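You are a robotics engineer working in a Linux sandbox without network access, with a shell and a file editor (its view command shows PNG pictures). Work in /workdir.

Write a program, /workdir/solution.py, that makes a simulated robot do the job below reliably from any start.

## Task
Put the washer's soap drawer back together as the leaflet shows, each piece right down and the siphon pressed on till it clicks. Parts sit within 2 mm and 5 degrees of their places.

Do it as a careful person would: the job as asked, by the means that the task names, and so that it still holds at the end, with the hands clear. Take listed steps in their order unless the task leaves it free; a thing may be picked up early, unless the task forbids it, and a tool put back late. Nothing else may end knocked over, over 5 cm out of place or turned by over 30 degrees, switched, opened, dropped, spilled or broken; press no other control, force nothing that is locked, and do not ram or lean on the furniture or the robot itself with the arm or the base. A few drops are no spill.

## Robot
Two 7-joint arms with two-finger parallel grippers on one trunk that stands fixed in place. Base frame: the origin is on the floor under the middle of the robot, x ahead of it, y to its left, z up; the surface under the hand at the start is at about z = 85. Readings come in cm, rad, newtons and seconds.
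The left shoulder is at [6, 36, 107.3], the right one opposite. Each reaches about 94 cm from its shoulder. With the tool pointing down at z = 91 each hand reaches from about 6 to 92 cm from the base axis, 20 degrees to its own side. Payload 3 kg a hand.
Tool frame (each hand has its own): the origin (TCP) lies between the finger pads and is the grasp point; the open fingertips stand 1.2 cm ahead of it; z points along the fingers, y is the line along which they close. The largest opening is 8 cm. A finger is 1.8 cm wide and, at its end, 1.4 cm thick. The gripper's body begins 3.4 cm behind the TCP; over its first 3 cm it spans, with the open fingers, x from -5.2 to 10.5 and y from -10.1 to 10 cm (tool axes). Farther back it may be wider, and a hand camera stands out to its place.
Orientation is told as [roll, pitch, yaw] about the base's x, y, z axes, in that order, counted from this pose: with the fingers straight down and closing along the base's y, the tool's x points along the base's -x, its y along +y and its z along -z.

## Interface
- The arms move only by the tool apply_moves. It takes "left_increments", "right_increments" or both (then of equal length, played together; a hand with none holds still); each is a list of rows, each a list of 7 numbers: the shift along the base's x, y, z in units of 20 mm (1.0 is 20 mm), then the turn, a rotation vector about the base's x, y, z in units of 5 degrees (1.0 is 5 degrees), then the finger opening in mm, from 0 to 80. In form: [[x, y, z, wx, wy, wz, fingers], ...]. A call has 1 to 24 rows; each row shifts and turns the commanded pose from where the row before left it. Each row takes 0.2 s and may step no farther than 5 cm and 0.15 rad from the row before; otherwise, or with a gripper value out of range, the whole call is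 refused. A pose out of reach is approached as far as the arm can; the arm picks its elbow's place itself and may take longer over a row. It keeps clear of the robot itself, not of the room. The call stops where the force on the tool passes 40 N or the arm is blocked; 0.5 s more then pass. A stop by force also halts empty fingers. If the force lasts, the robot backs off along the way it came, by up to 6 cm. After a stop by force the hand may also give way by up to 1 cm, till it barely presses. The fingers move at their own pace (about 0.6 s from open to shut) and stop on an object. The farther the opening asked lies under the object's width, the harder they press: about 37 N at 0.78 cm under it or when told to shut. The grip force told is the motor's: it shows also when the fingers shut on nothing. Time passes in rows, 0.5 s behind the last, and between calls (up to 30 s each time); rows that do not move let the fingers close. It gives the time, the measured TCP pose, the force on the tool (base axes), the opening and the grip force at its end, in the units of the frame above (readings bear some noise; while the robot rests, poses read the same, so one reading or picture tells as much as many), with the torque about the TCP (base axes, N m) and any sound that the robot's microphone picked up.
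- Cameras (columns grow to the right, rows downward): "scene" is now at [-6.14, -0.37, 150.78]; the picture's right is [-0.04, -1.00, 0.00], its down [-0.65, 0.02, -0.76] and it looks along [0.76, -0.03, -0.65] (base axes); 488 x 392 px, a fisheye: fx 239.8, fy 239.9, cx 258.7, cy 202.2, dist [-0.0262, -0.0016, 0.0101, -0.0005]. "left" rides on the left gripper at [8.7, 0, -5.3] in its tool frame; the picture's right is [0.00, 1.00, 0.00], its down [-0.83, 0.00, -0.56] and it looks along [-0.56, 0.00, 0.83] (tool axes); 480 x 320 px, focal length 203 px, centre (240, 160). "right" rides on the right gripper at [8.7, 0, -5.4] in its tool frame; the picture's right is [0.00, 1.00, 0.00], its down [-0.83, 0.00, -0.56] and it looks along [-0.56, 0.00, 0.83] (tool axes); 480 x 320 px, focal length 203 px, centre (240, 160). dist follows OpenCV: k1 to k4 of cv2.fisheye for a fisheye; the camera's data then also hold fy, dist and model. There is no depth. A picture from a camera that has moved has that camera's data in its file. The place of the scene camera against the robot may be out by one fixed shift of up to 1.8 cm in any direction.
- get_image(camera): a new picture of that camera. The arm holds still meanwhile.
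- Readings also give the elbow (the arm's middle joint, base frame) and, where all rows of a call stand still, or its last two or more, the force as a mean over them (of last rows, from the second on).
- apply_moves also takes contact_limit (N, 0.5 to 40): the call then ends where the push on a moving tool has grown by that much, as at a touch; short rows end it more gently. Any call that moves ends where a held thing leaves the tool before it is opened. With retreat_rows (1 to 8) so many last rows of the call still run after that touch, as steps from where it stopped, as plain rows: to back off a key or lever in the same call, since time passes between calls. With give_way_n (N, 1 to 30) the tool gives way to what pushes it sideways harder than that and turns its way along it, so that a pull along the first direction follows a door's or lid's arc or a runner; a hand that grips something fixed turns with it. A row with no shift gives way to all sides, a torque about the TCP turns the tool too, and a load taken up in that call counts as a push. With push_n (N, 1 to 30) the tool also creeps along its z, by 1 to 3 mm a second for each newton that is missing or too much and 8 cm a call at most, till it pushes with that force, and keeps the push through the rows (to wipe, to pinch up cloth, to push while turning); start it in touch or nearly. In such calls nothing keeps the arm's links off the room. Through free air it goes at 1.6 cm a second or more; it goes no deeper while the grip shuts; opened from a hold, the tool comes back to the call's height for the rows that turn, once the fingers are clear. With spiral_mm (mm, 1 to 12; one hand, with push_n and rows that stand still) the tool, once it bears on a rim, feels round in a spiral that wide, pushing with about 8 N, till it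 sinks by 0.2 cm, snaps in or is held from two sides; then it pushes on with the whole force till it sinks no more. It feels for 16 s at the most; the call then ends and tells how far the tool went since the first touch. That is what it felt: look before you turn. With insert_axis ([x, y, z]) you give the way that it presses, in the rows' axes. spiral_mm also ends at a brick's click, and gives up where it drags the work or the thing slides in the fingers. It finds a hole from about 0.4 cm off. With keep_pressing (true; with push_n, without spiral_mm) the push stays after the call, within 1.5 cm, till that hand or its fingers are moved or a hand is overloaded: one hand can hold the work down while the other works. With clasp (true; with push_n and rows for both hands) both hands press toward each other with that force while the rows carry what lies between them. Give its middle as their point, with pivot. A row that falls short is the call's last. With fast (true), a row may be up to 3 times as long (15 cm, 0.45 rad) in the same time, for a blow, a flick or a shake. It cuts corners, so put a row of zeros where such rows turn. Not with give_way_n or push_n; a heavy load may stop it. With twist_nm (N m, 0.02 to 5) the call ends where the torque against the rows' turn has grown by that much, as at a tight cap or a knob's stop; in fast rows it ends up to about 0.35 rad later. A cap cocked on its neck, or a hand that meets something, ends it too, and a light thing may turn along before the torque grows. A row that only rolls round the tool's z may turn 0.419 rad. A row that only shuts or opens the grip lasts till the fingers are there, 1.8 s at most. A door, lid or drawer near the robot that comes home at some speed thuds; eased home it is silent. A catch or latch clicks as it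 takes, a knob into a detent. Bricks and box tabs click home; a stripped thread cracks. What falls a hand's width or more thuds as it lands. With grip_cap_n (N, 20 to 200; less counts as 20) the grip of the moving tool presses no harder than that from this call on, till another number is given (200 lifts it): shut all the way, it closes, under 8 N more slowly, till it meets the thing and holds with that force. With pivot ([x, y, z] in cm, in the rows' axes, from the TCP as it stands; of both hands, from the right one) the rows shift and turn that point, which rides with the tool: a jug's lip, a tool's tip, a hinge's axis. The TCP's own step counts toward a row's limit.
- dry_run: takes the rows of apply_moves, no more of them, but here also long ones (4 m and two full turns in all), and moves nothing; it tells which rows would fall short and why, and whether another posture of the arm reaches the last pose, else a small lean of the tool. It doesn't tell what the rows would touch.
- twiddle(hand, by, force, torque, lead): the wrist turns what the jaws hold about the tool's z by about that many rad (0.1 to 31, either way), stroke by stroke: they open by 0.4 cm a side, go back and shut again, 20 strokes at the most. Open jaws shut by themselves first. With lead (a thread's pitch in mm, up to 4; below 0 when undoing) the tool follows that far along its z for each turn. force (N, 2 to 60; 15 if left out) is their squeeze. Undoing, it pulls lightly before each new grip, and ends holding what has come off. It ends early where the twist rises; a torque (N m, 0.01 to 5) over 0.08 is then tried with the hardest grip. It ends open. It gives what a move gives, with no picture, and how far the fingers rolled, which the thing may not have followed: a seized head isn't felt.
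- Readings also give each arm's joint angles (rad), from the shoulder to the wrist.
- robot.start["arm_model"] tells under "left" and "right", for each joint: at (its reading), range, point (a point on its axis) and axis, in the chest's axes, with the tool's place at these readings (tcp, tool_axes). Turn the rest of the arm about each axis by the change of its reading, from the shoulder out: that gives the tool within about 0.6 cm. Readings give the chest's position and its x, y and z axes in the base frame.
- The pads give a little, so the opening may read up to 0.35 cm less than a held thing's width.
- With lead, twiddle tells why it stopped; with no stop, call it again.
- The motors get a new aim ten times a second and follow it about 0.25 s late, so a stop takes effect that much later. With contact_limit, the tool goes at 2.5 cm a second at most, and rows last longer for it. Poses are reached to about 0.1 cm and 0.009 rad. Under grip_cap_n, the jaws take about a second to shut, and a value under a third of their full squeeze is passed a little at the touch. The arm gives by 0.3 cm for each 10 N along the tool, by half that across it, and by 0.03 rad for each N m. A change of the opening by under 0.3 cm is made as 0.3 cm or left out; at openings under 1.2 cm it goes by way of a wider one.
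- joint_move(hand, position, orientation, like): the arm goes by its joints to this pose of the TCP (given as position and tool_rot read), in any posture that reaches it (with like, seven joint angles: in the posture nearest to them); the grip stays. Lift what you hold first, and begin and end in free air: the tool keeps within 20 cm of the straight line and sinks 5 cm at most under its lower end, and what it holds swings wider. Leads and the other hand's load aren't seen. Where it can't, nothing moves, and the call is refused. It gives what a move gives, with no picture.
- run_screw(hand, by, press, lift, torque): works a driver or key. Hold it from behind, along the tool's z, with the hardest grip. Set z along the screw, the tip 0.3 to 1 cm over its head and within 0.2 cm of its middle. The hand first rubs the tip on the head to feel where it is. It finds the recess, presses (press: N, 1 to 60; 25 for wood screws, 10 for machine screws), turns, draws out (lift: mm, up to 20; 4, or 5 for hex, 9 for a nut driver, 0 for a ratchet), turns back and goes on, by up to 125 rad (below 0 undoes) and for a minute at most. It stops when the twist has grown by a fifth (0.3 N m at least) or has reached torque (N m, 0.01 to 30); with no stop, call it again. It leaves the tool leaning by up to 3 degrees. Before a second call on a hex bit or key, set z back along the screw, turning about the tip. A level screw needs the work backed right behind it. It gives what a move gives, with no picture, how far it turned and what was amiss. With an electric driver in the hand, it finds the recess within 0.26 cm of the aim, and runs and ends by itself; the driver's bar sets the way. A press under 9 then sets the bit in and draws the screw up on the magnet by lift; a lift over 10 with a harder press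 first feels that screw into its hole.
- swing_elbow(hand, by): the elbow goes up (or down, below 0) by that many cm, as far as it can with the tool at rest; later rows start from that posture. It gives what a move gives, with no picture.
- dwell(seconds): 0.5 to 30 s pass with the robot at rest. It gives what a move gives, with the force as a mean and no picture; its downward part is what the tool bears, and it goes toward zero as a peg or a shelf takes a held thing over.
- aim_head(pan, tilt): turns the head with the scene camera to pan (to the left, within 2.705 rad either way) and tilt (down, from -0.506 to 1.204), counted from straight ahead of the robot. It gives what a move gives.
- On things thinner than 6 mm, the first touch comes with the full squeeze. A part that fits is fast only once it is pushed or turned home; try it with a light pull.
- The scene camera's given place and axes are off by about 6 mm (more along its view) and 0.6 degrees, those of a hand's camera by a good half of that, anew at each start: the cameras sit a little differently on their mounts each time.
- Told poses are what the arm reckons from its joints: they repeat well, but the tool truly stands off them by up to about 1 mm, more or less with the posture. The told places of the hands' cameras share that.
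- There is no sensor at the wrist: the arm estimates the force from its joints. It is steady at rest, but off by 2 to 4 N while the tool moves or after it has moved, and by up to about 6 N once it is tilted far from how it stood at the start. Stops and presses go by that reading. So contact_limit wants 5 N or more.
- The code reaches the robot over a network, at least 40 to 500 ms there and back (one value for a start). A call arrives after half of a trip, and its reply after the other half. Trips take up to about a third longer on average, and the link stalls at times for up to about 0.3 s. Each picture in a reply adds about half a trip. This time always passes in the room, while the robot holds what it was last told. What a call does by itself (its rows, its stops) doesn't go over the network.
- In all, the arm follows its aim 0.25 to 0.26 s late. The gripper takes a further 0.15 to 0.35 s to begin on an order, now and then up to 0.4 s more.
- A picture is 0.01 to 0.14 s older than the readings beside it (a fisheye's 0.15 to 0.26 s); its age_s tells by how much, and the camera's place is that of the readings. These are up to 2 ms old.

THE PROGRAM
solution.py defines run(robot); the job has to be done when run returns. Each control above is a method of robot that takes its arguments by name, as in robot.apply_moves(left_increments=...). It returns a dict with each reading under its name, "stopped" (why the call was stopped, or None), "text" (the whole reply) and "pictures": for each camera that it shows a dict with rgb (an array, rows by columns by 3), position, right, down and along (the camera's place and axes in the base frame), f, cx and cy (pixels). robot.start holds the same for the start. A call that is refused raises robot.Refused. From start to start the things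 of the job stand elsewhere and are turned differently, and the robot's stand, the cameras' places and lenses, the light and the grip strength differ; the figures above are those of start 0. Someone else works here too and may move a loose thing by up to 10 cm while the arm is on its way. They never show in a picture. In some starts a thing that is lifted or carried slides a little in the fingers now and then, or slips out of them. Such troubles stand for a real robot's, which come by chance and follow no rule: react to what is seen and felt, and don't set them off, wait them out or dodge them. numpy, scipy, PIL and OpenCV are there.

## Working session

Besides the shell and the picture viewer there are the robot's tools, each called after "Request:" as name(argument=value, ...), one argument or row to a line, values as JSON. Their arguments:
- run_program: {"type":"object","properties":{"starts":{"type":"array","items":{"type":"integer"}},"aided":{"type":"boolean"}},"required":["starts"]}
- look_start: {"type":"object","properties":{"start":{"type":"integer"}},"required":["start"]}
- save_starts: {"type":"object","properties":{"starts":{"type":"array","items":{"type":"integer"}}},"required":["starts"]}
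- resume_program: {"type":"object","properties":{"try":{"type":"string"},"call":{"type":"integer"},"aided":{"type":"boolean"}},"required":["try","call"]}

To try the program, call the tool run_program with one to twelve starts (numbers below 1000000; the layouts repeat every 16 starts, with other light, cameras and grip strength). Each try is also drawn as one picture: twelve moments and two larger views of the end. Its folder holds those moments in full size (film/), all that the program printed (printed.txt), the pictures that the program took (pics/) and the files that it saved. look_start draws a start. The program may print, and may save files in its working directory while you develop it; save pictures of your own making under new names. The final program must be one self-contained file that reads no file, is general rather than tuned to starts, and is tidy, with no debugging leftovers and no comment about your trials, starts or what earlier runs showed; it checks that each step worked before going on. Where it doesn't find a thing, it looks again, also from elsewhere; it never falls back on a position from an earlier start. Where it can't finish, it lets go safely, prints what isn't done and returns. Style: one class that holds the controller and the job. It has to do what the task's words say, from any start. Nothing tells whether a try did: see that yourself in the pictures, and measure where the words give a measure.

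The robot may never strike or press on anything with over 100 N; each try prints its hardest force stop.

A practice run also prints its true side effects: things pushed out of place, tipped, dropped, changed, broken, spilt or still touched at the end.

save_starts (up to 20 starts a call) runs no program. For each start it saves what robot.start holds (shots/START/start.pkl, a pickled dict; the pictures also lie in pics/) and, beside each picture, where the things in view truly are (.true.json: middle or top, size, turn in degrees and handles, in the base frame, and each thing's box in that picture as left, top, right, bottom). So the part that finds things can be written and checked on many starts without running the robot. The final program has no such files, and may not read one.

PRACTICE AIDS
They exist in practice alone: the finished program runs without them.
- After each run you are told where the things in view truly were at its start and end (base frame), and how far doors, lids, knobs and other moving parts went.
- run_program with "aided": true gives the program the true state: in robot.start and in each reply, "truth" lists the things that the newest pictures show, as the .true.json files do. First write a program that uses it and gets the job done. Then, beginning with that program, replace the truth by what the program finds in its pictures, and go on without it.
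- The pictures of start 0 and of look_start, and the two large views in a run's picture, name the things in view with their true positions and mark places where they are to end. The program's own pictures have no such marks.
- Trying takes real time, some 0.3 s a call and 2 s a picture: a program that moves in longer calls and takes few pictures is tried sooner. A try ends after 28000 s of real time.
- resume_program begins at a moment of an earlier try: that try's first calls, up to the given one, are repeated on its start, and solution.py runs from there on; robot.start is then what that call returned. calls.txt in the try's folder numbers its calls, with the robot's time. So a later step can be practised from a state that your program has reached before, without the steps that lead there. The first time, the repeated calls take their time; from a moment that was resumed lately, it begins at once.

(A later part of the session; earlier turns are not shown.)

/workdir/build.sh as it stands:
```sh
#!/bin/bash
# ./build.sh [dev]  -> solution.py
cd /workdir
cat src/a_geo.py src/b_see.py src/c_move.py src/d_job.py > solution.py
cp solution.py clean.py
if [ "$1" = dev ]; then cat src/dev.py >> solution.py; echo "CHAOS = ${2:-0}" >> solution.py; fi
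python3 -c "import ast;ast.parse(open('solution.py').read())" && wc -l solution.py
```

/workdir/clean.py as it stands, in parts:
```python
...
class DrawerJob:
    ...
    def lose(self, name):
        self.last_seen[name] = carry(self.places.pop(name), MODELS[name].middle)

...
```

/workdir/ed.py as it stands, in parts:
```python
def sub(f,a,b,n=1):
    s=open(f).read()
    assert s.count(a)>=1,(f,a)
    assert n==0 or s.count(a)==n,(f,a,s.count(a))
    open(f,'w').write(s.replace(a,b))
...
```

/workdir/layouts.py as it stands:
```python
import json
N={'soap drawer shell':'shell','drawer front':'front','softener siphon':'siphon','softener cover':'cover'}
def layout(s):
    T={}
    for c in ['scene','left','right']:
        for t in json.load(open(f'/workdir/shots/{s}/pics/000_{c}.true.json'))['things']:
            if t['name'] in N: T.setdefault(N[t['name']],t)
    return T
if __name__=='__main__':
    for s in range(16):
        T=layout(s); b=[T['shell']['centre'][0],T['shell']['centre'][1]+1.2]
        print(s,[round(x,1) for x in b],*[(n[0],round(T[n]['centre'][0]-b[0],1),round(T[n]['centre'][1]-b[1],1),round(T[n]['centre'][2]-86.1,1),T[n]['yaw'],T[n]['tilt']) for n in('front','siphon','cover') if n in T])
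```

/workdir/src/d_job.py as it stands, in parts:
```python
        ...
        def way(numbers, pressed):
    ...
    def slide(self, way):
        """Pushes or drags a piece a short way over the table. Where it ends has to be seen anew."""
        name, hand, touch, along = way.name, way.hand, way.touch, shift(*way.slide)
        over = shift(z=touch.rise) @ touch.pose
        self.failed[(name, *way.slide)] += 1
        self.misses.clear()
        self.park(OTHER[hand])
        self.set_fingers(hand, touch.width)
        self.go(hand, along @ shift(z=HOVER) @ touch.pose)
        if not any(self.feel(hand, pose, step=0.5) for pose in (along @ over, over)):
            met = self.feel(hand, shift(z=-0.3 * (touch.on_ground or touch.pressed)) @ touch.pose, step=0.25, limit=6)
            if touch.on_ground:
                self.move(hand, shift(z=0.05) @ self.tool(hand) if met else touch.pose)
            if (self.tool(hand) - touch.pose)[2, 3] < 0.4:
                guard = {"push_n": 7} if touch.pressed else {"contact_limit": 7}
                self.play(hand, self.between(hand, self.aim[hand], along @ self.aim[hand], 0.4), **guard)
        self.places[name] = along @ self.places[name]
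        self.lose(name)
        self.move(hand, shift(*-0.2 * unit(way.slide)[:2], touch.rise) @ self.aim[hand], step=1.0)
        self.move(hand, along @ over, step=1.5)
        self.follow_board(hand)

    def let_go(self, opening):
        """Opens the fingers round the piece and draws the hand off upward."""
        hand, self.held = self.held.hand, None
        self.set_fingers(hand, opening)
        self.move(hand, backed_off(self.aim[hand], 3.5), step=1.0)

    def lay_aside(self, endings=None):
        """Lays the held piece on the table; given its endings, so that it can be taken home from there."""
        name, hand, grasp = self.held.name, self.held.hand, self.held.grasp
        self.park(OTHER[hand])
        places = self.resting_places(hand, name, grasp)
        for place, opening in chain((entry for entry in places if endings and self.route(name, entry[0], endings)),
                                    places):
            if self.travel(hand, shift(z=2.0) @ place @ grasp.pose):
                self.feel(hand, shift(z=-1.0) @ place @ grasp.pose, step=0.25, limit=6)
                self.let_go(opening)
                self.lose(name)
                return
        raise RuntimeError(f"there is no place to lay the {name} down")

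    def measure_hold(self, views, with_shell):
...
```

```bash
cd /workdir && sed -n 380,392p src/d_job.py; cat src/dev.py; cat ed.py ev.sh dv.sh
```

```text
        self.park(OTHER[hand])
        self.set_fingers(hand, max(way.opening, LOOKING_GAP))
        self.go(hand, backed_off(self.places[name] @ grasp.pose, HOVER))
        self.check_scene(name, self.take_view(hand))
        goal = self.places[name] @ grasp.pose
        self.set_fingers(hand, way.opening)
        self.move(hand, backed_off(goal, HOVER - 1))
        if not self.feel(hand, backed_off(goal, 1.5), step=0.5):
            self.feel(hand, backed_off(goal, -0.3 * grasp.on_ground), step=0.3)
        if np.linalg.norm((self.tool(hand) - goal)[:3, 3]) < 0.5:
            if grasp.on_ground:  # fingertips that bear on the table would jam
                self.move(hand, shift(z=0.03) @ self.tool(hand))
            self.held = self.shut_on(hand, name, grasp)


# ======== DEV ONLY ========
import pickle, time, traceback
NAMES = {"liquid gate": "gate", "drawer divider": "divider", "softener siphon": "siphon", "softener cover": "cover",
         "drawer front": "front", "soap drawer shell": "shell", "drawer kit board": "mat"}
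CENTRE = {"gate": (0, 0, 3.3), "divider": (0, 0, 3.3), "siphon": (0, 0, 3.4), "cover": (0, 0, 1.25),
          "front": (0, -0.35, 3.5), "shell": (0, 0, 2.5), "mat": (0, 0, 0.15)}
RESUME = None
np.set_printoptions(precision=2, suppress=True, linewidth=200)


class Recorder:
    def __init__(self, robot):
        self.r, self.start, self.Refused = robot, robot.start, robot.Refused
        self.log, self.truth, self.n, self.snaps = [("start", {}, robot.start)], {}, 0, {}

    def __getattr__(self, name):
        def call(**k):
            o = getattr(self.r, name)(**k)
            self.n += 1
            self.log.append((name, k, o))
            for t in o.get("truth") or []:
                if t["name"] in NAMES:
                    self.truth[NAMES[t["name"]]] = dict(t, n=self.n)
            if name == "dry_run" and "short" in o["text"]:
                print("   dry:", o["text"][:160].replace("\n", " "))
            if name == "apply_moves":
                extra = [l for l in o["text"].split("\n") if l.split(":")[0].split("_")[0] not in
                         ("time", "left", "right", "chest position", "chest axes", "head pan, tilt") and "allow a turn" not in l and l.strip()]
                h = "left" if "left_increments" in k else "right"
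                if extra or "contact_limit" in k:
                    print(f"   #{self.n} {h} {o[h + '_position']} F{o[h + '_force']} gap {o[h + '_finger_gap']}", " | ".join(extra)[:170])
            return o
        return call


class Dev(DrawerJob):
    def versus(self, name, pose=None):
        pose = self.places.get(name) if pose is None else pose
        if pose is None:
            return f"{name}: unknown"
        c, t = carry(pose, CENTRE[name]), self.robot.truth.get(name)
        s = f"{name} {c} yaw {heading(-pose[:3, 1]):.1f} tilt {np.degrees(np.arccos(np.clip(pose[2, 2], -1, 1))):.1f}"
        if t:
            s += f" | err {c - t['centre']} yaw {t['yaw']} tilt {t['tilt']} age {self.robot.n - t['n']}"
        return s

    def take_view(self, camera):
        view = super().take_view(camera)
        view.n = self.robot.n
        state = {k: v for k, v in vars(self).items() if k not in ("robot", "state", "survey")}
        self.robot.snaps[view.n] = pickle.dumps((camera, state, dict(self.state, pictures=None), dict(self.robot.truth)))
        return view

    def best_fit(self, name, poses, views, *a, **k):
        pose, agreement = super().best_fit(name, poses, views, *a, **k)
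        print(f"   #{self.robot.n} fit {len(poses)}x{len(views)} {agreement:.2f}", self.versus(name, pose) if pose is not None else name)
        return pose, agreement

    def calibrate(self, views):
        super().calibrate(views)
        print("  mounts", {h: np.r_[e[:3], np.degrees(e[3:])] for h, e in self.mount_error.items()}, self.gain)
        for name in self.places:
            print("    ", self.versus(name), f"{self.agreement(name, self.places[name], views):.2f}")

    def measure_hold(self, views, with_shell):
        before = self.held.grasp.pose
        super().measure_hold(views, with_shell)
        d = inverse(self.held.grasp.pose) @ before
        print("   hold change", d[:3, 3], np.degrees(rotation_vector(d)), "|", self.versus(self.held.name))
        if with_shell:
            print("        ", self.versus("shell"), f"{self.agreement('shell', self.places['shell'], views):.2f}")

    def pick(self, way):
        print(f"#{self.robot.n} t={self.state['time']:.0f} PICK {way.name} {way.hand} cost {way.cost:.1f} open {way.opening:.1f} w {way.grasp.width}",
              self.posture(way.hand, self.places[way.name] @ way.grasp.pose), "in piece", way.grasp.pose[:3, 3], way.grasp.pose[:3, 2])
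        super().pick(way)

    def hand_over(self, second, meeting):
        print(f"#{self.robot.n} t={self.state['time']:.0f} HANDOVER", self.posture(self.held.hand, meeting @ self.held.grasp.pose),
              self.posture(OTHER[self.held.hand], meeting @ second.pose))
        super().hand_over(second, meeting)

    def insert(self, seat, opening):
        print(f"#{self.robot.n} t={self.state['time']:.0f} INSERT {self.held.name} {self.held.hand}", self.posture(self.held.hand, self.seat(self.held.name) @ seat @ self.held.grasp.pose), opening, f'tilt {np.degrees(np.arccos(min(seat[2,2],1))):.0f}')
        super().insert(seat, opening)

    def lower(self, hand, home, slack):
        n = self.robot.n
        r = super().lower(hand, home, slack)
        print(f"#{self.robot.n} LOWERED {r} calls {self.robot.n - n} off", (self.tool(hand) - home)[:3, 3])
        return r

    def lay_aside(self, *a, **k):
        print(f"#{self.robot.n} t={self.state['time']:.0f} ASIDE {self.held.name}")
        super().lay_aside(*a, **k)

    def slide(self, way):
        print(f"#{self.robot.n} t={self.state['time']:.0f} SLIDE {way.name} {way.hand} {way.slide} pressed {way.touch.pressed} open {way.touch.width}",
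              self.posture(way.hand, way.touch.pose))
        super().slide(way)

    def untwist(self, hand):
        print(f"#{self.robot.n} t={self.state['time']:.0f} UNTWIST {hand}", np.degrees(self.state[f"{hand}_joint angles"]))
        super().untwist(hand)
        print("   now", np.degrees(self.state[f"{hand}_joint angles"]), self.state["text"][-200:].replace("\n", " "))

    def move(self, hand, goal, step=3.0):
        poses = self.between(hand, self.aim[hand], goal, step, eased=True)
        length = np.linalg.norm((goal - self.aim[hand])[:3, 3])
        if not hasattr(self, "dice"):
            self.dice, self.drops = np.random.default_rng(int(abs(self.robot.start["head pan, tilt"][0]) * 1e4)), []
        if (self.load(hand) and self.drops.count(self.held.name) < 1 and len(self.drops) < 3
                and self.dice.random() < CHAOS * length / 40):
            self.drops.append(self.held.name)
            self.play(hand, poses[:self.dice.integers(1, len(poses) + 1)])
            print(f"#{self.robot.n} t={self.state['time']:.0f} CHAOS drop {self.held.name} at", carry(inverse(self.places["mat"]), self.middle(self.held.name)))
            self.set_fingers(hand, min(self.held.grasp.width + 1.2, 8))
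            self.play(hand, [self.aim[hand]] * 3)
            self.set_fingers(hand, 0.0)
            self.play(hand, [self.aim[hand]] * 3)
        super().move(hand, goal, step)

    def search(self, name):
        print(f"#{self.robot.n} t={self.state['time']:.0f} SEARCH {name}")
        super().search(name)


def run(robot):
    import builtins
    rec = Recorder(robot)
    t0 = time.process_time()
    out, told = open("dev.txt", "w"), []

    def both(*a, **k):
        builtins.print(*a, file=out, flush=True)
        line = " ".join(map(str, a))
        if not line.startswith(("#", " ")) and line not in told:
            told.append(line)
            builtins.print(f"[{rec.n}]", line[:110] if "Traceback" not in line else line)
    globals()["print"] = both
    try:
        if RESUME:
            import base64
            rec.start, (cam, state, readings, rec.truth), rec.n = pickle.loads(base64.b64decode(RESUME))
            rec.log += rec.log[:1] * rec.n
            job = Dev(rec)
            vars(job).update(state, state=readings, failed=Counter(), survey=lambda *a: None, site=state.get("site", state["places"]["mat"]))
            job.run()
        else:
            Dev(rec).run()
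    except Exception:
        print(traceback.format_exc())
    print("cpu", round(time.process_time() - t0), "calls", rec.n, "pictures", sum(l[0] == "get_image" for l in rec.log))
    if True:
        pickle.dump(rec.snaps, open("snaps.pkl", "wb"))
        slim = [(n, k, dict(o, pictures={c: dict(p, rgb=None) for c, p in (o.get("pictures") or {}).items()})) for n, k, o in rec.log]
        pickle.dump(slim, open("log.pkl", "wb"))
def sub(f,a,b,n=1):
    s=open(f).read()
    assert s.count(a)>=1,(f,a)
    assert n==0 or s.count(a)==n,(f,a,s.count(a))
    open(f,'w').write(s.replace(a,b))
def between(f,a,b,new):
    s=open(f).read(); i=s.index(a); j=s.index(b,i)
    open(f,'w').write(s[:i]+new+s[j:])
C='src/c_move.py'; D='src/d_job.py'; B='src/b_see.py'; A='src/a_geo.py'; V='src/dev.py'
#!/bin/bash
# ev.sh RUN [starts...] : events only
r=$(printf "%03d" $1); shift
for d in ${@:-$(ls -d /workdir/runs/${r}_start* | sed 's/.*start//' | sort -n)}; do
  echo "== $d: $(grep -h 'PICK\|HANDOVER\|INSERT\|ASIDE\|SEARCH\|SLIDE\|UNTWIST\|CHAOS\|Setback\|Giving\|Not done\|together\|Error' /workdir/runs/${r}_start$d/dev.txt | sed -E -e 's/^#([0-9]+) t=[0-9]+ (PICK|INSERT|SLIDE) (...)[a-z]* (.).*/\1\2-\3-\4/' -e 's/^#([0-9]+) t=[0-9]+ CHAOS drop (...)[a-z]* at/\1DROP-\2/' -e 's/^#([0-9]+) t=[0-9]+ ([A-Z]+).*/\1\2/' -e 's/Setback: (the )?(.*)\./(\2)/' -e 's/PICK-/P/; s/INSERT-/I/; s/HANDOVER/HO/; s/The drawer is back together./DONE/; s/has slipped out of the fingers/slip/' | tr '\n' ' ' | sed 's/  */ /g' | cut -c1-${W:-700})"
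done
#!/bin/bash
# dv.sh RUN START [from] [to]  : compact dev log
f=$(printf "/workdir/runs/%03d_start%d/dev.txt" $1 $2)
awk -v a=${3:-0} -v b=${4:-99999} '{ if (match($0,/#[0-9]+/)) n=substr($0,RSTART+1,RLENGTH-1)+0; if (n>=a && n<=b) print }' $f | sed -E -e 's/stopped in row ([0-9]*) \([a-z]* hand\): the force on the tool changed.*/TOUCH r\1/' -e 's/ age 0//' -e 's/ +/ /g; s/\[ /[/g; s/ \]/]/g' -e '/ fit |hold change|^ shell/s/\[[-0-9. ]*\] yaw/yaw/' -e 's/yaw /y/g; s/tilt /t/g; s/\| err/e/; s/hold change/hold/' | uniq | cut -c1-150
```

```bash
cd /workdir && cat t_plan.py t_fall.py; grep -n "reserve" src/*.py | grep -v "def strain" | head -30
```

```text
"""planner-only simulation on true/random layouts: python3 t_plan.py [first last] ; no robot, no vision"""
import sys,pickle,time,numpy as np,io,contextlib
from clean import *
import clean
from layouts import layout
np.set_printoptions(precision=1,suppress=True,linewidth=200)
def settle(name,x,y,yaw,mat,rest=0):
    th=MODELS[name]; r=th.rests[rest][0]
    best=None
    G=placed(mat,GROUND)
    pts=np.vstack([th.corners,th.points])
    for tx,ty in product(range(-20,21,4) if name!='siphon' else range(-20,21,4),(0,)):
        p=shift(x,y,0)@turn(y=tx)@turn(z=yaw)@shift(*-carry(r,th.middle))@r
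        q=carry(p,pts); l=carry(inverse(mat),q)
        g=np.where((abs(l[:,0])<9.5)&(abs(l[:,1])<28),0,-1.1)+mat[2,3]
        dz=(g-q[:,2]).max()
        if best is None or dz<best[0]-1e-3 or (abs(dz-best[0])<1e-3 and abs(tx)<best[2]): best=(dz,shift(z=dz)@p,abs(tx))
    return best[1]
class Bot:
    Refused=ZeroDivisionError
    def __init__(s,n): s.start=pickle.load(open(f'shots/{n}/start.pkl','rb'))
class Sim(DrawerJob):
    def setup(s,world):
        s.world=world; s.state=dict(s.state); s.story=[]; s.poses={h:DrawerJob.tool(s,h) for h in SIDES}; s.gaps={h:8. for h in SIDES}
    def tool(s,h): return s.poses[h] if hasattr(s,'poses') else DrawerJob.tool(s,h)
    def gap(s,h): return s.gaps[h]
    def survey(s,d):
        for n,p in s.world.items(): s.note(n,p)
        for h,side in SIDES.items(): s.poses[h]=s.aim[h]=shift(40,38*side,112)@DOWN
    def play(s,h,poses,**o):
        s.poses[h]=s.aim[h]=poses[-1]; s.state['text']=''
        if s.opening[h]>0: s.gaps[h]=s.opening[h]
        s.check_hold()
        if s.held: s.world[s.held.name]=s.places[s.held.name]
    def feel(s,h,goal,step=.4,limit=8):
        if limit==10: goal=shift(z=.6)@goal
        if limit==6: goal=shift(z=1.)@goal
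        s.play(h,[goal]); return False
    def press(s,h): s.clicked=True; return True
    def shut_on(s,h,n,g): s.gaps[h]=(g.becomes or g).width; return super().shut_on(h,n,g)
    def in_reach(s,h,p): return True
    def take_view(s,c): return Record(told=s.tool(c)@s.lens[c])
    def best_fit(s,n,poses,*a,**k): return poses[0],1.
    def missed(s,*a): return False
    def follow_board(s,*a): pass
    def measure_hold(s,*a,**k): pass
    def inspect(s,n): s.done.append(n); s.reserve=1.0; s.failed.clear()
    def lower(s,h,home,slack): s.move(h,home); return True
    def search(s,n): s.note(n,s.world[n])
    def pick(s,w): s.story.append(f'{w.name[:3]}-{w.hand[0]}({w.grasp.width:.1f},{w.cost:.1f})'); super().pick(w)
    def slide(s,w):
        s.story.append(f'SLIDE-{w.name[:3]}-{w.hand[0]}({w.slide[:2]},{"top" if w.touch.pressed else "side"},{w.touch.width:.0f})'); super().slide(w); s.world[w.name]=shift(*w.slide)@s.world[w.name]
    def hand_over(s,*a): s.story.append('HO'); super().hand_over(*a)
    def lay_aside(s,*a): s.story.append('ASIDE'); super().lay_aside(*a)
    def insert(s,seat,op): s.story.append(f'in{s.seating(s.held.hand,s.held.name,s.held.grasp)[0]:.1f}'+(f't{np.degrees(np.arccos(seat[2,2])):.0f}' if seat[2,2]<.9999 else '')); super().insert(seat,op)
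def world(n,rng=None):
    T=layout(n%16); b=np.array(T['shell']['centre'][:2])+[0,1.2]; mat=shift(*b,86.1)
    W={'mat':mat,'shell':mat@shift(y=-1.2),'gate':mat@MODELS['gate'].holder,'divider':mat@MODELS['divider'].holder}
    box={'front':((-11,6),(12,28)),'siphon':((-10,17),(-30,-9)),'cover':((-10,12),(-30,-15))}
    r=rng or np.random.default_rng(n)
    for k in('front','cover','siphon'):
        for _ in range(500):
            xy=T[k]['centre'][:2] if rng is None else b+[r.uniform(*q) for q in box[k]]
            yaw=T[k]['yaw']+90 if rng is None and k!='siphon' else r.uniform(0,360)
            p=settle(k,*xy,yaw,mat)
            oth=joined([placed(W[o],MODELS[o].boxes) for o in W if o!='mat']+[placed(mat,q) for q in(LEAFLET,HOLDERS,KEEP_OUT)])
            if (rng is None and k!='siphon') or clearance(placed(p,MODELS[k].boxes),oth)>(.3 if rng is None else .8): break
        W[k]=p
    return W
def trial(n,W):
    j=Sim(Bot(n%16)); j.setup(W); t=time.time(); out=io.StringIO()
    desc=' '.join(f"{k[0]}{carry(inverse(W['mat'])@W[k],MODELS[k].middle)[:2]}{heading(W[k][:3,2 if k=='siphon' else 0]):.0f}" for k in('front','siphon','cover'))
    with contextlib.redirect_stdout(out): j.run()
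    lines=list(dict.fromkeys(out.getvalue().strip().split('\n')))
    return j,desc,lines,time.time()-t
if __name__=='__main__':
    quiet=len(sys.argv)>3
    for n in (range(int(sys.argv[1]),int(sys.argv[2])) if sys.argv[1]!='-' else map(int,sys.argv[2].split(','))):
        W=world(n,np.random.default_rng(n) if n>=16 else None)
        j,desc,lines,t=trial(n,W)
        if not quiet or len(lines)>1: print(n,W['mat'][:2,3],desc if len(lines)>1 else '',f'{t:.0f}s',' '.join(x for x in j.story if not x.startswith(('in','gat','div')))[:200],'|',' '.join(lines[:-1]).replace('Setback: ','')[:60], 'OK' if len(j.done)==5 else 'FAIL',flush=True)
"""planner-only: one piece lies where it might have fallen. python3 t_fall.py a b"""
from t_plan import *
LINES={'gate':[(-5.2,15.5),(-10,12),(-10,-4)],'divider':[(3.3,15.5),(3.3,10)],'siphon':[(3,-22),(-20,0),(-10,-8),(3,-15)],
       'cover':[(0,-24),(3,-15),(-9,-8)],'front':[(0,24),(0,12),(-12,15)]}
def case(n):
    r=np.random.default_rng(n); name=ORDER[n%5]; W=world(int(r.integers(16))); mat=W['mat']
    done=list(ORDER[:n%5])
    for p in done: W[p]=W['shell']@MODELS[p].seat
    oth=joined([placed(W[o],MODELS[o].boxes) for o in W if o not in('mat',name)]+[placed(mat,q) for q in(LEAFLET,HOLDERS,KEEP_OUT)])
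    while True:
        L=np.array(LINES[name],float); k=r.integers(len(L)-1); xy=L[k]+r.random()*(L[k+1]-L[k])+r.normal(0,8 if name=='siphon' else 3.5,2)
        rest=0 if name=='siphon' else r.integers(len(MODELS[name].rests))
        p=settle(name,*(mat[:2,3]+xy),r.uniform(0,360),mat,rest)
        if clearance(placed(p,MODELS[name].boxes),oth)>.03 and -33<xy[0]<19 and not(xy[0]>10 and xy[1]>-7) and (abs(xy-(0,-1.2))>(5.5,10)).any(): break
    W[name]=p
    return name,W,done,xy,rest
def go(n,cls=Sim):
    name,W,done,xy,rest=case(n)
    j=cls(Bot(n%16)); j.setup(W); j.survey(0); j.done=list(done); out=io.StringIO(); t=time.time()
    with contextlib.redirect_stdout(out):
        try:
            for _ in range(16):
                if name not in j.done: j.attempt(j.advance,name)
        except LookupError as e: print(e)
    return j,name,W,xy,rest,out.getvalue(),time.time()-t
if __name__=='__main__':
    res={}
    for n in range(int(sys.argv[1]),int(sys.argv[2])) if sys.argv[1]!='-' else map(int,sys.argv[2].split(',')):
        j,name,W,xy,rest,txt,t=go(n); ok=name in j.done; res.setdefault(name,[]).append(ok)
        if not ok or len(j.story)>7: print(n,name,W['mat'][0,3],xy,'rest',rest,f'{t:.0f}s','OK' if ok else 'FAIL',' '.join(x.split('(')[0] for x in j.story)[:70],'|',list(dict.fromkeys(txt.replace('Setback: ','').split('\n')))[0][:40],flush=True)
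    print({k:f'{sum(v)}/{len(v)}' for k,v in res.items()})
src/b_see.py:23:        self.reserve = 1.0  # how much of the usual margin the plans keep
src/c_move.py:31:        """How awkward a pose is for the arm; infinite if it is out of reach. Plans keep a reserve."""
src/c_move.py:33:        if not 22 + 3 * reserve < stretch < 71.4 - reserve or pose[2, 2] > 0.4 - 0.2 * reserve:
src/c_move.py:36:        if wound > 178 - 16 * reserve:
src/c_move.py:173:            if any(self.strain(hand, pose, reserve=0) == np.inf for pose in poses):
src/d_job.py:161:        reserve = 0.3 * self.reserve if self.load(hand) else self.reserve
src/d_job.py:162:        if tool[2, 2] > -0.6 or self.strain(hand, tool, reserve) == np.inf:
src/d_job.py:167:        strain = max(self.strain(hand, other, reserve) for other in [tool] + above)
src/d_job.py:179:                if room > 0.15 * reserve:
src/d_job.py:573:        self.reserve = 1.0
src/d_job.py:618:        self.reserve /= 3
src/d_job.py:620:        raise (RuntimeError if self.reserve > 0.1 else LookupError)(f"there is no way to take the {name}")
```

```bash
cd /workdir && cat > p.py <<'E'
from ed import *
sub(D,"""        self.failed[(name, *way.slide)] += 1
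        self.misses.clear()
""","""        self.failed[(name, *way.slide)] += 1
        self.misses.clear()
""")
sub(D,"""        self.places[name] = along @ self.places[name]
        self.lose(name)
""","""        self.places[name], self.reserve = along @ self.places[name], 1.0
        self.lose(name)
""")
sub(D,"""                self.let_go(opening)
                self.lose(name)
                return
""","""                self.let_go(opening)
                self.lose(name)
                self.reserve = 1.0
                return
""")
E
PYTHONPATH=. python3 p.py && ./build.sh dev 0.3 && (timeout 560 python3 t_plan.py 0 16 > /tmp/a.txt 2>&1 &  timeout 560 python3 t_fall.py - 11,31,71,91,106,126,141,89,104 > /tmp/b.txt 2>&1; wait); sleep 1; cat /tmp/a.txt | cut -c1-200; cat /tmp/b.txt
```

```text
1838 solution.py
0 [55.5 -4. ]  15s sip-l(1.8,2.9) HO cov-r(0.8,1.7) fro-l(1.6,0.2) |  OK
1 [80.5  6. ]  7s sip-r(1.8,1.4) HO cov-r(0.8,0.6) ASIDE cov-l(0.8,1.9) fro-l(1.6,0.1) |  OK
2 [70.5  6. ]  8s sip-r(1.8,1.8) HO cov-r(0.8,0.0) fro-l(1.6,0.0) |  OK
3 [70.5 -4. ]  6s sip-r(6.8,1.4) HO cov-r(0.8,0.0) fro-l(1.6,0.0) |  OK
4 [65.5 -9. ]  8s sip-r(1.8,3.4) HO cov-r(0.8,0.0) fro-l(1.6,0.0) |  OK
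5 [65.5  6. ]  11s sip-r(1.8,2.5) HO cov-r(0.8,0.0) fro-l(1.6,0.0) |  OK
6 [70.5 -4. ]  17s sip-r(1.4,4.2) ASIDE sip-l(1.8,2.1) HO cov-r(0.8,0.4) fro-l(2.5,5.4) |  OK
7 [70.5  1. ]  8s sip-r(2.3,7.6) HO cov-r(0.8,1.2) fro-l(1.6,0.0) |  OK
8 [70.5  6. ]  10s sip-r(1.8,4.4) HO cov-r(0.8,0.0) fro-l(1.6,0.0) |  OK
9 [70.5  1. ]  9s sip-r(1.8,1.2) HO cov-r(5.1,2.2) HO fro-l(1.6,0.0) |  OK
10 [65.5  6. ]  12s fro-l(1.6,0.0) ASIDE sip-r(1.8,0.1) HO cov-r(0.8,0.0) fro-l(1.6,0.4) |  OK
11 [60.5  1. ]  9s sip-r(1.8,0.1) HO cov-r(0.8,0.6) fro-l(1.6,0.0) |  OK
12 [65.5 -4. ]  12s HO fro-l(1.6,0.0) ASIDE sip-r(6.8,2.5) HO cov-r(0.8,0.0) fro-l(1.6,0.3) |  OK
13 [65.5 -4. ]  57s SLIDE-sip-r([-0.  -5.5],side,5) sip-r(1.8,5.4) HO cov-r(0.8,1.3) fro-l(1.9,3.1) |  OK
14 [70.5 -4. ]  10s sip-r(1.8,2.7) HO cov-r(0.8,0.0) fro-l(1.6,0.1) |  OK
15 [65.5  1. ]  11s fro-l(1.6,0.8) ASIDE sip-l(1.8,2.0) HO cov-r(0.8,0.6) fro-l(1.6,0.3) |  OK
91 divider 60.5 [ 7.8 16.1] rest 0 35s OK fro-l ASIDE SLIDE-div-l div-l ASIDE div-r HO in0.2 | 
89 front 65.5 [-12.4  13.9] rest 1 57s FAIL SLIDE-fro-l SLIDE-fro-l | there is no way to take the front.
104 front 60.5 [-10.5  14. ] rest 1 53s FAIL SLIDE-fro-l SLIDE-fro-l | there is no way to take the front.
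{'divider': '7/7', 'front': '0/2'}
```

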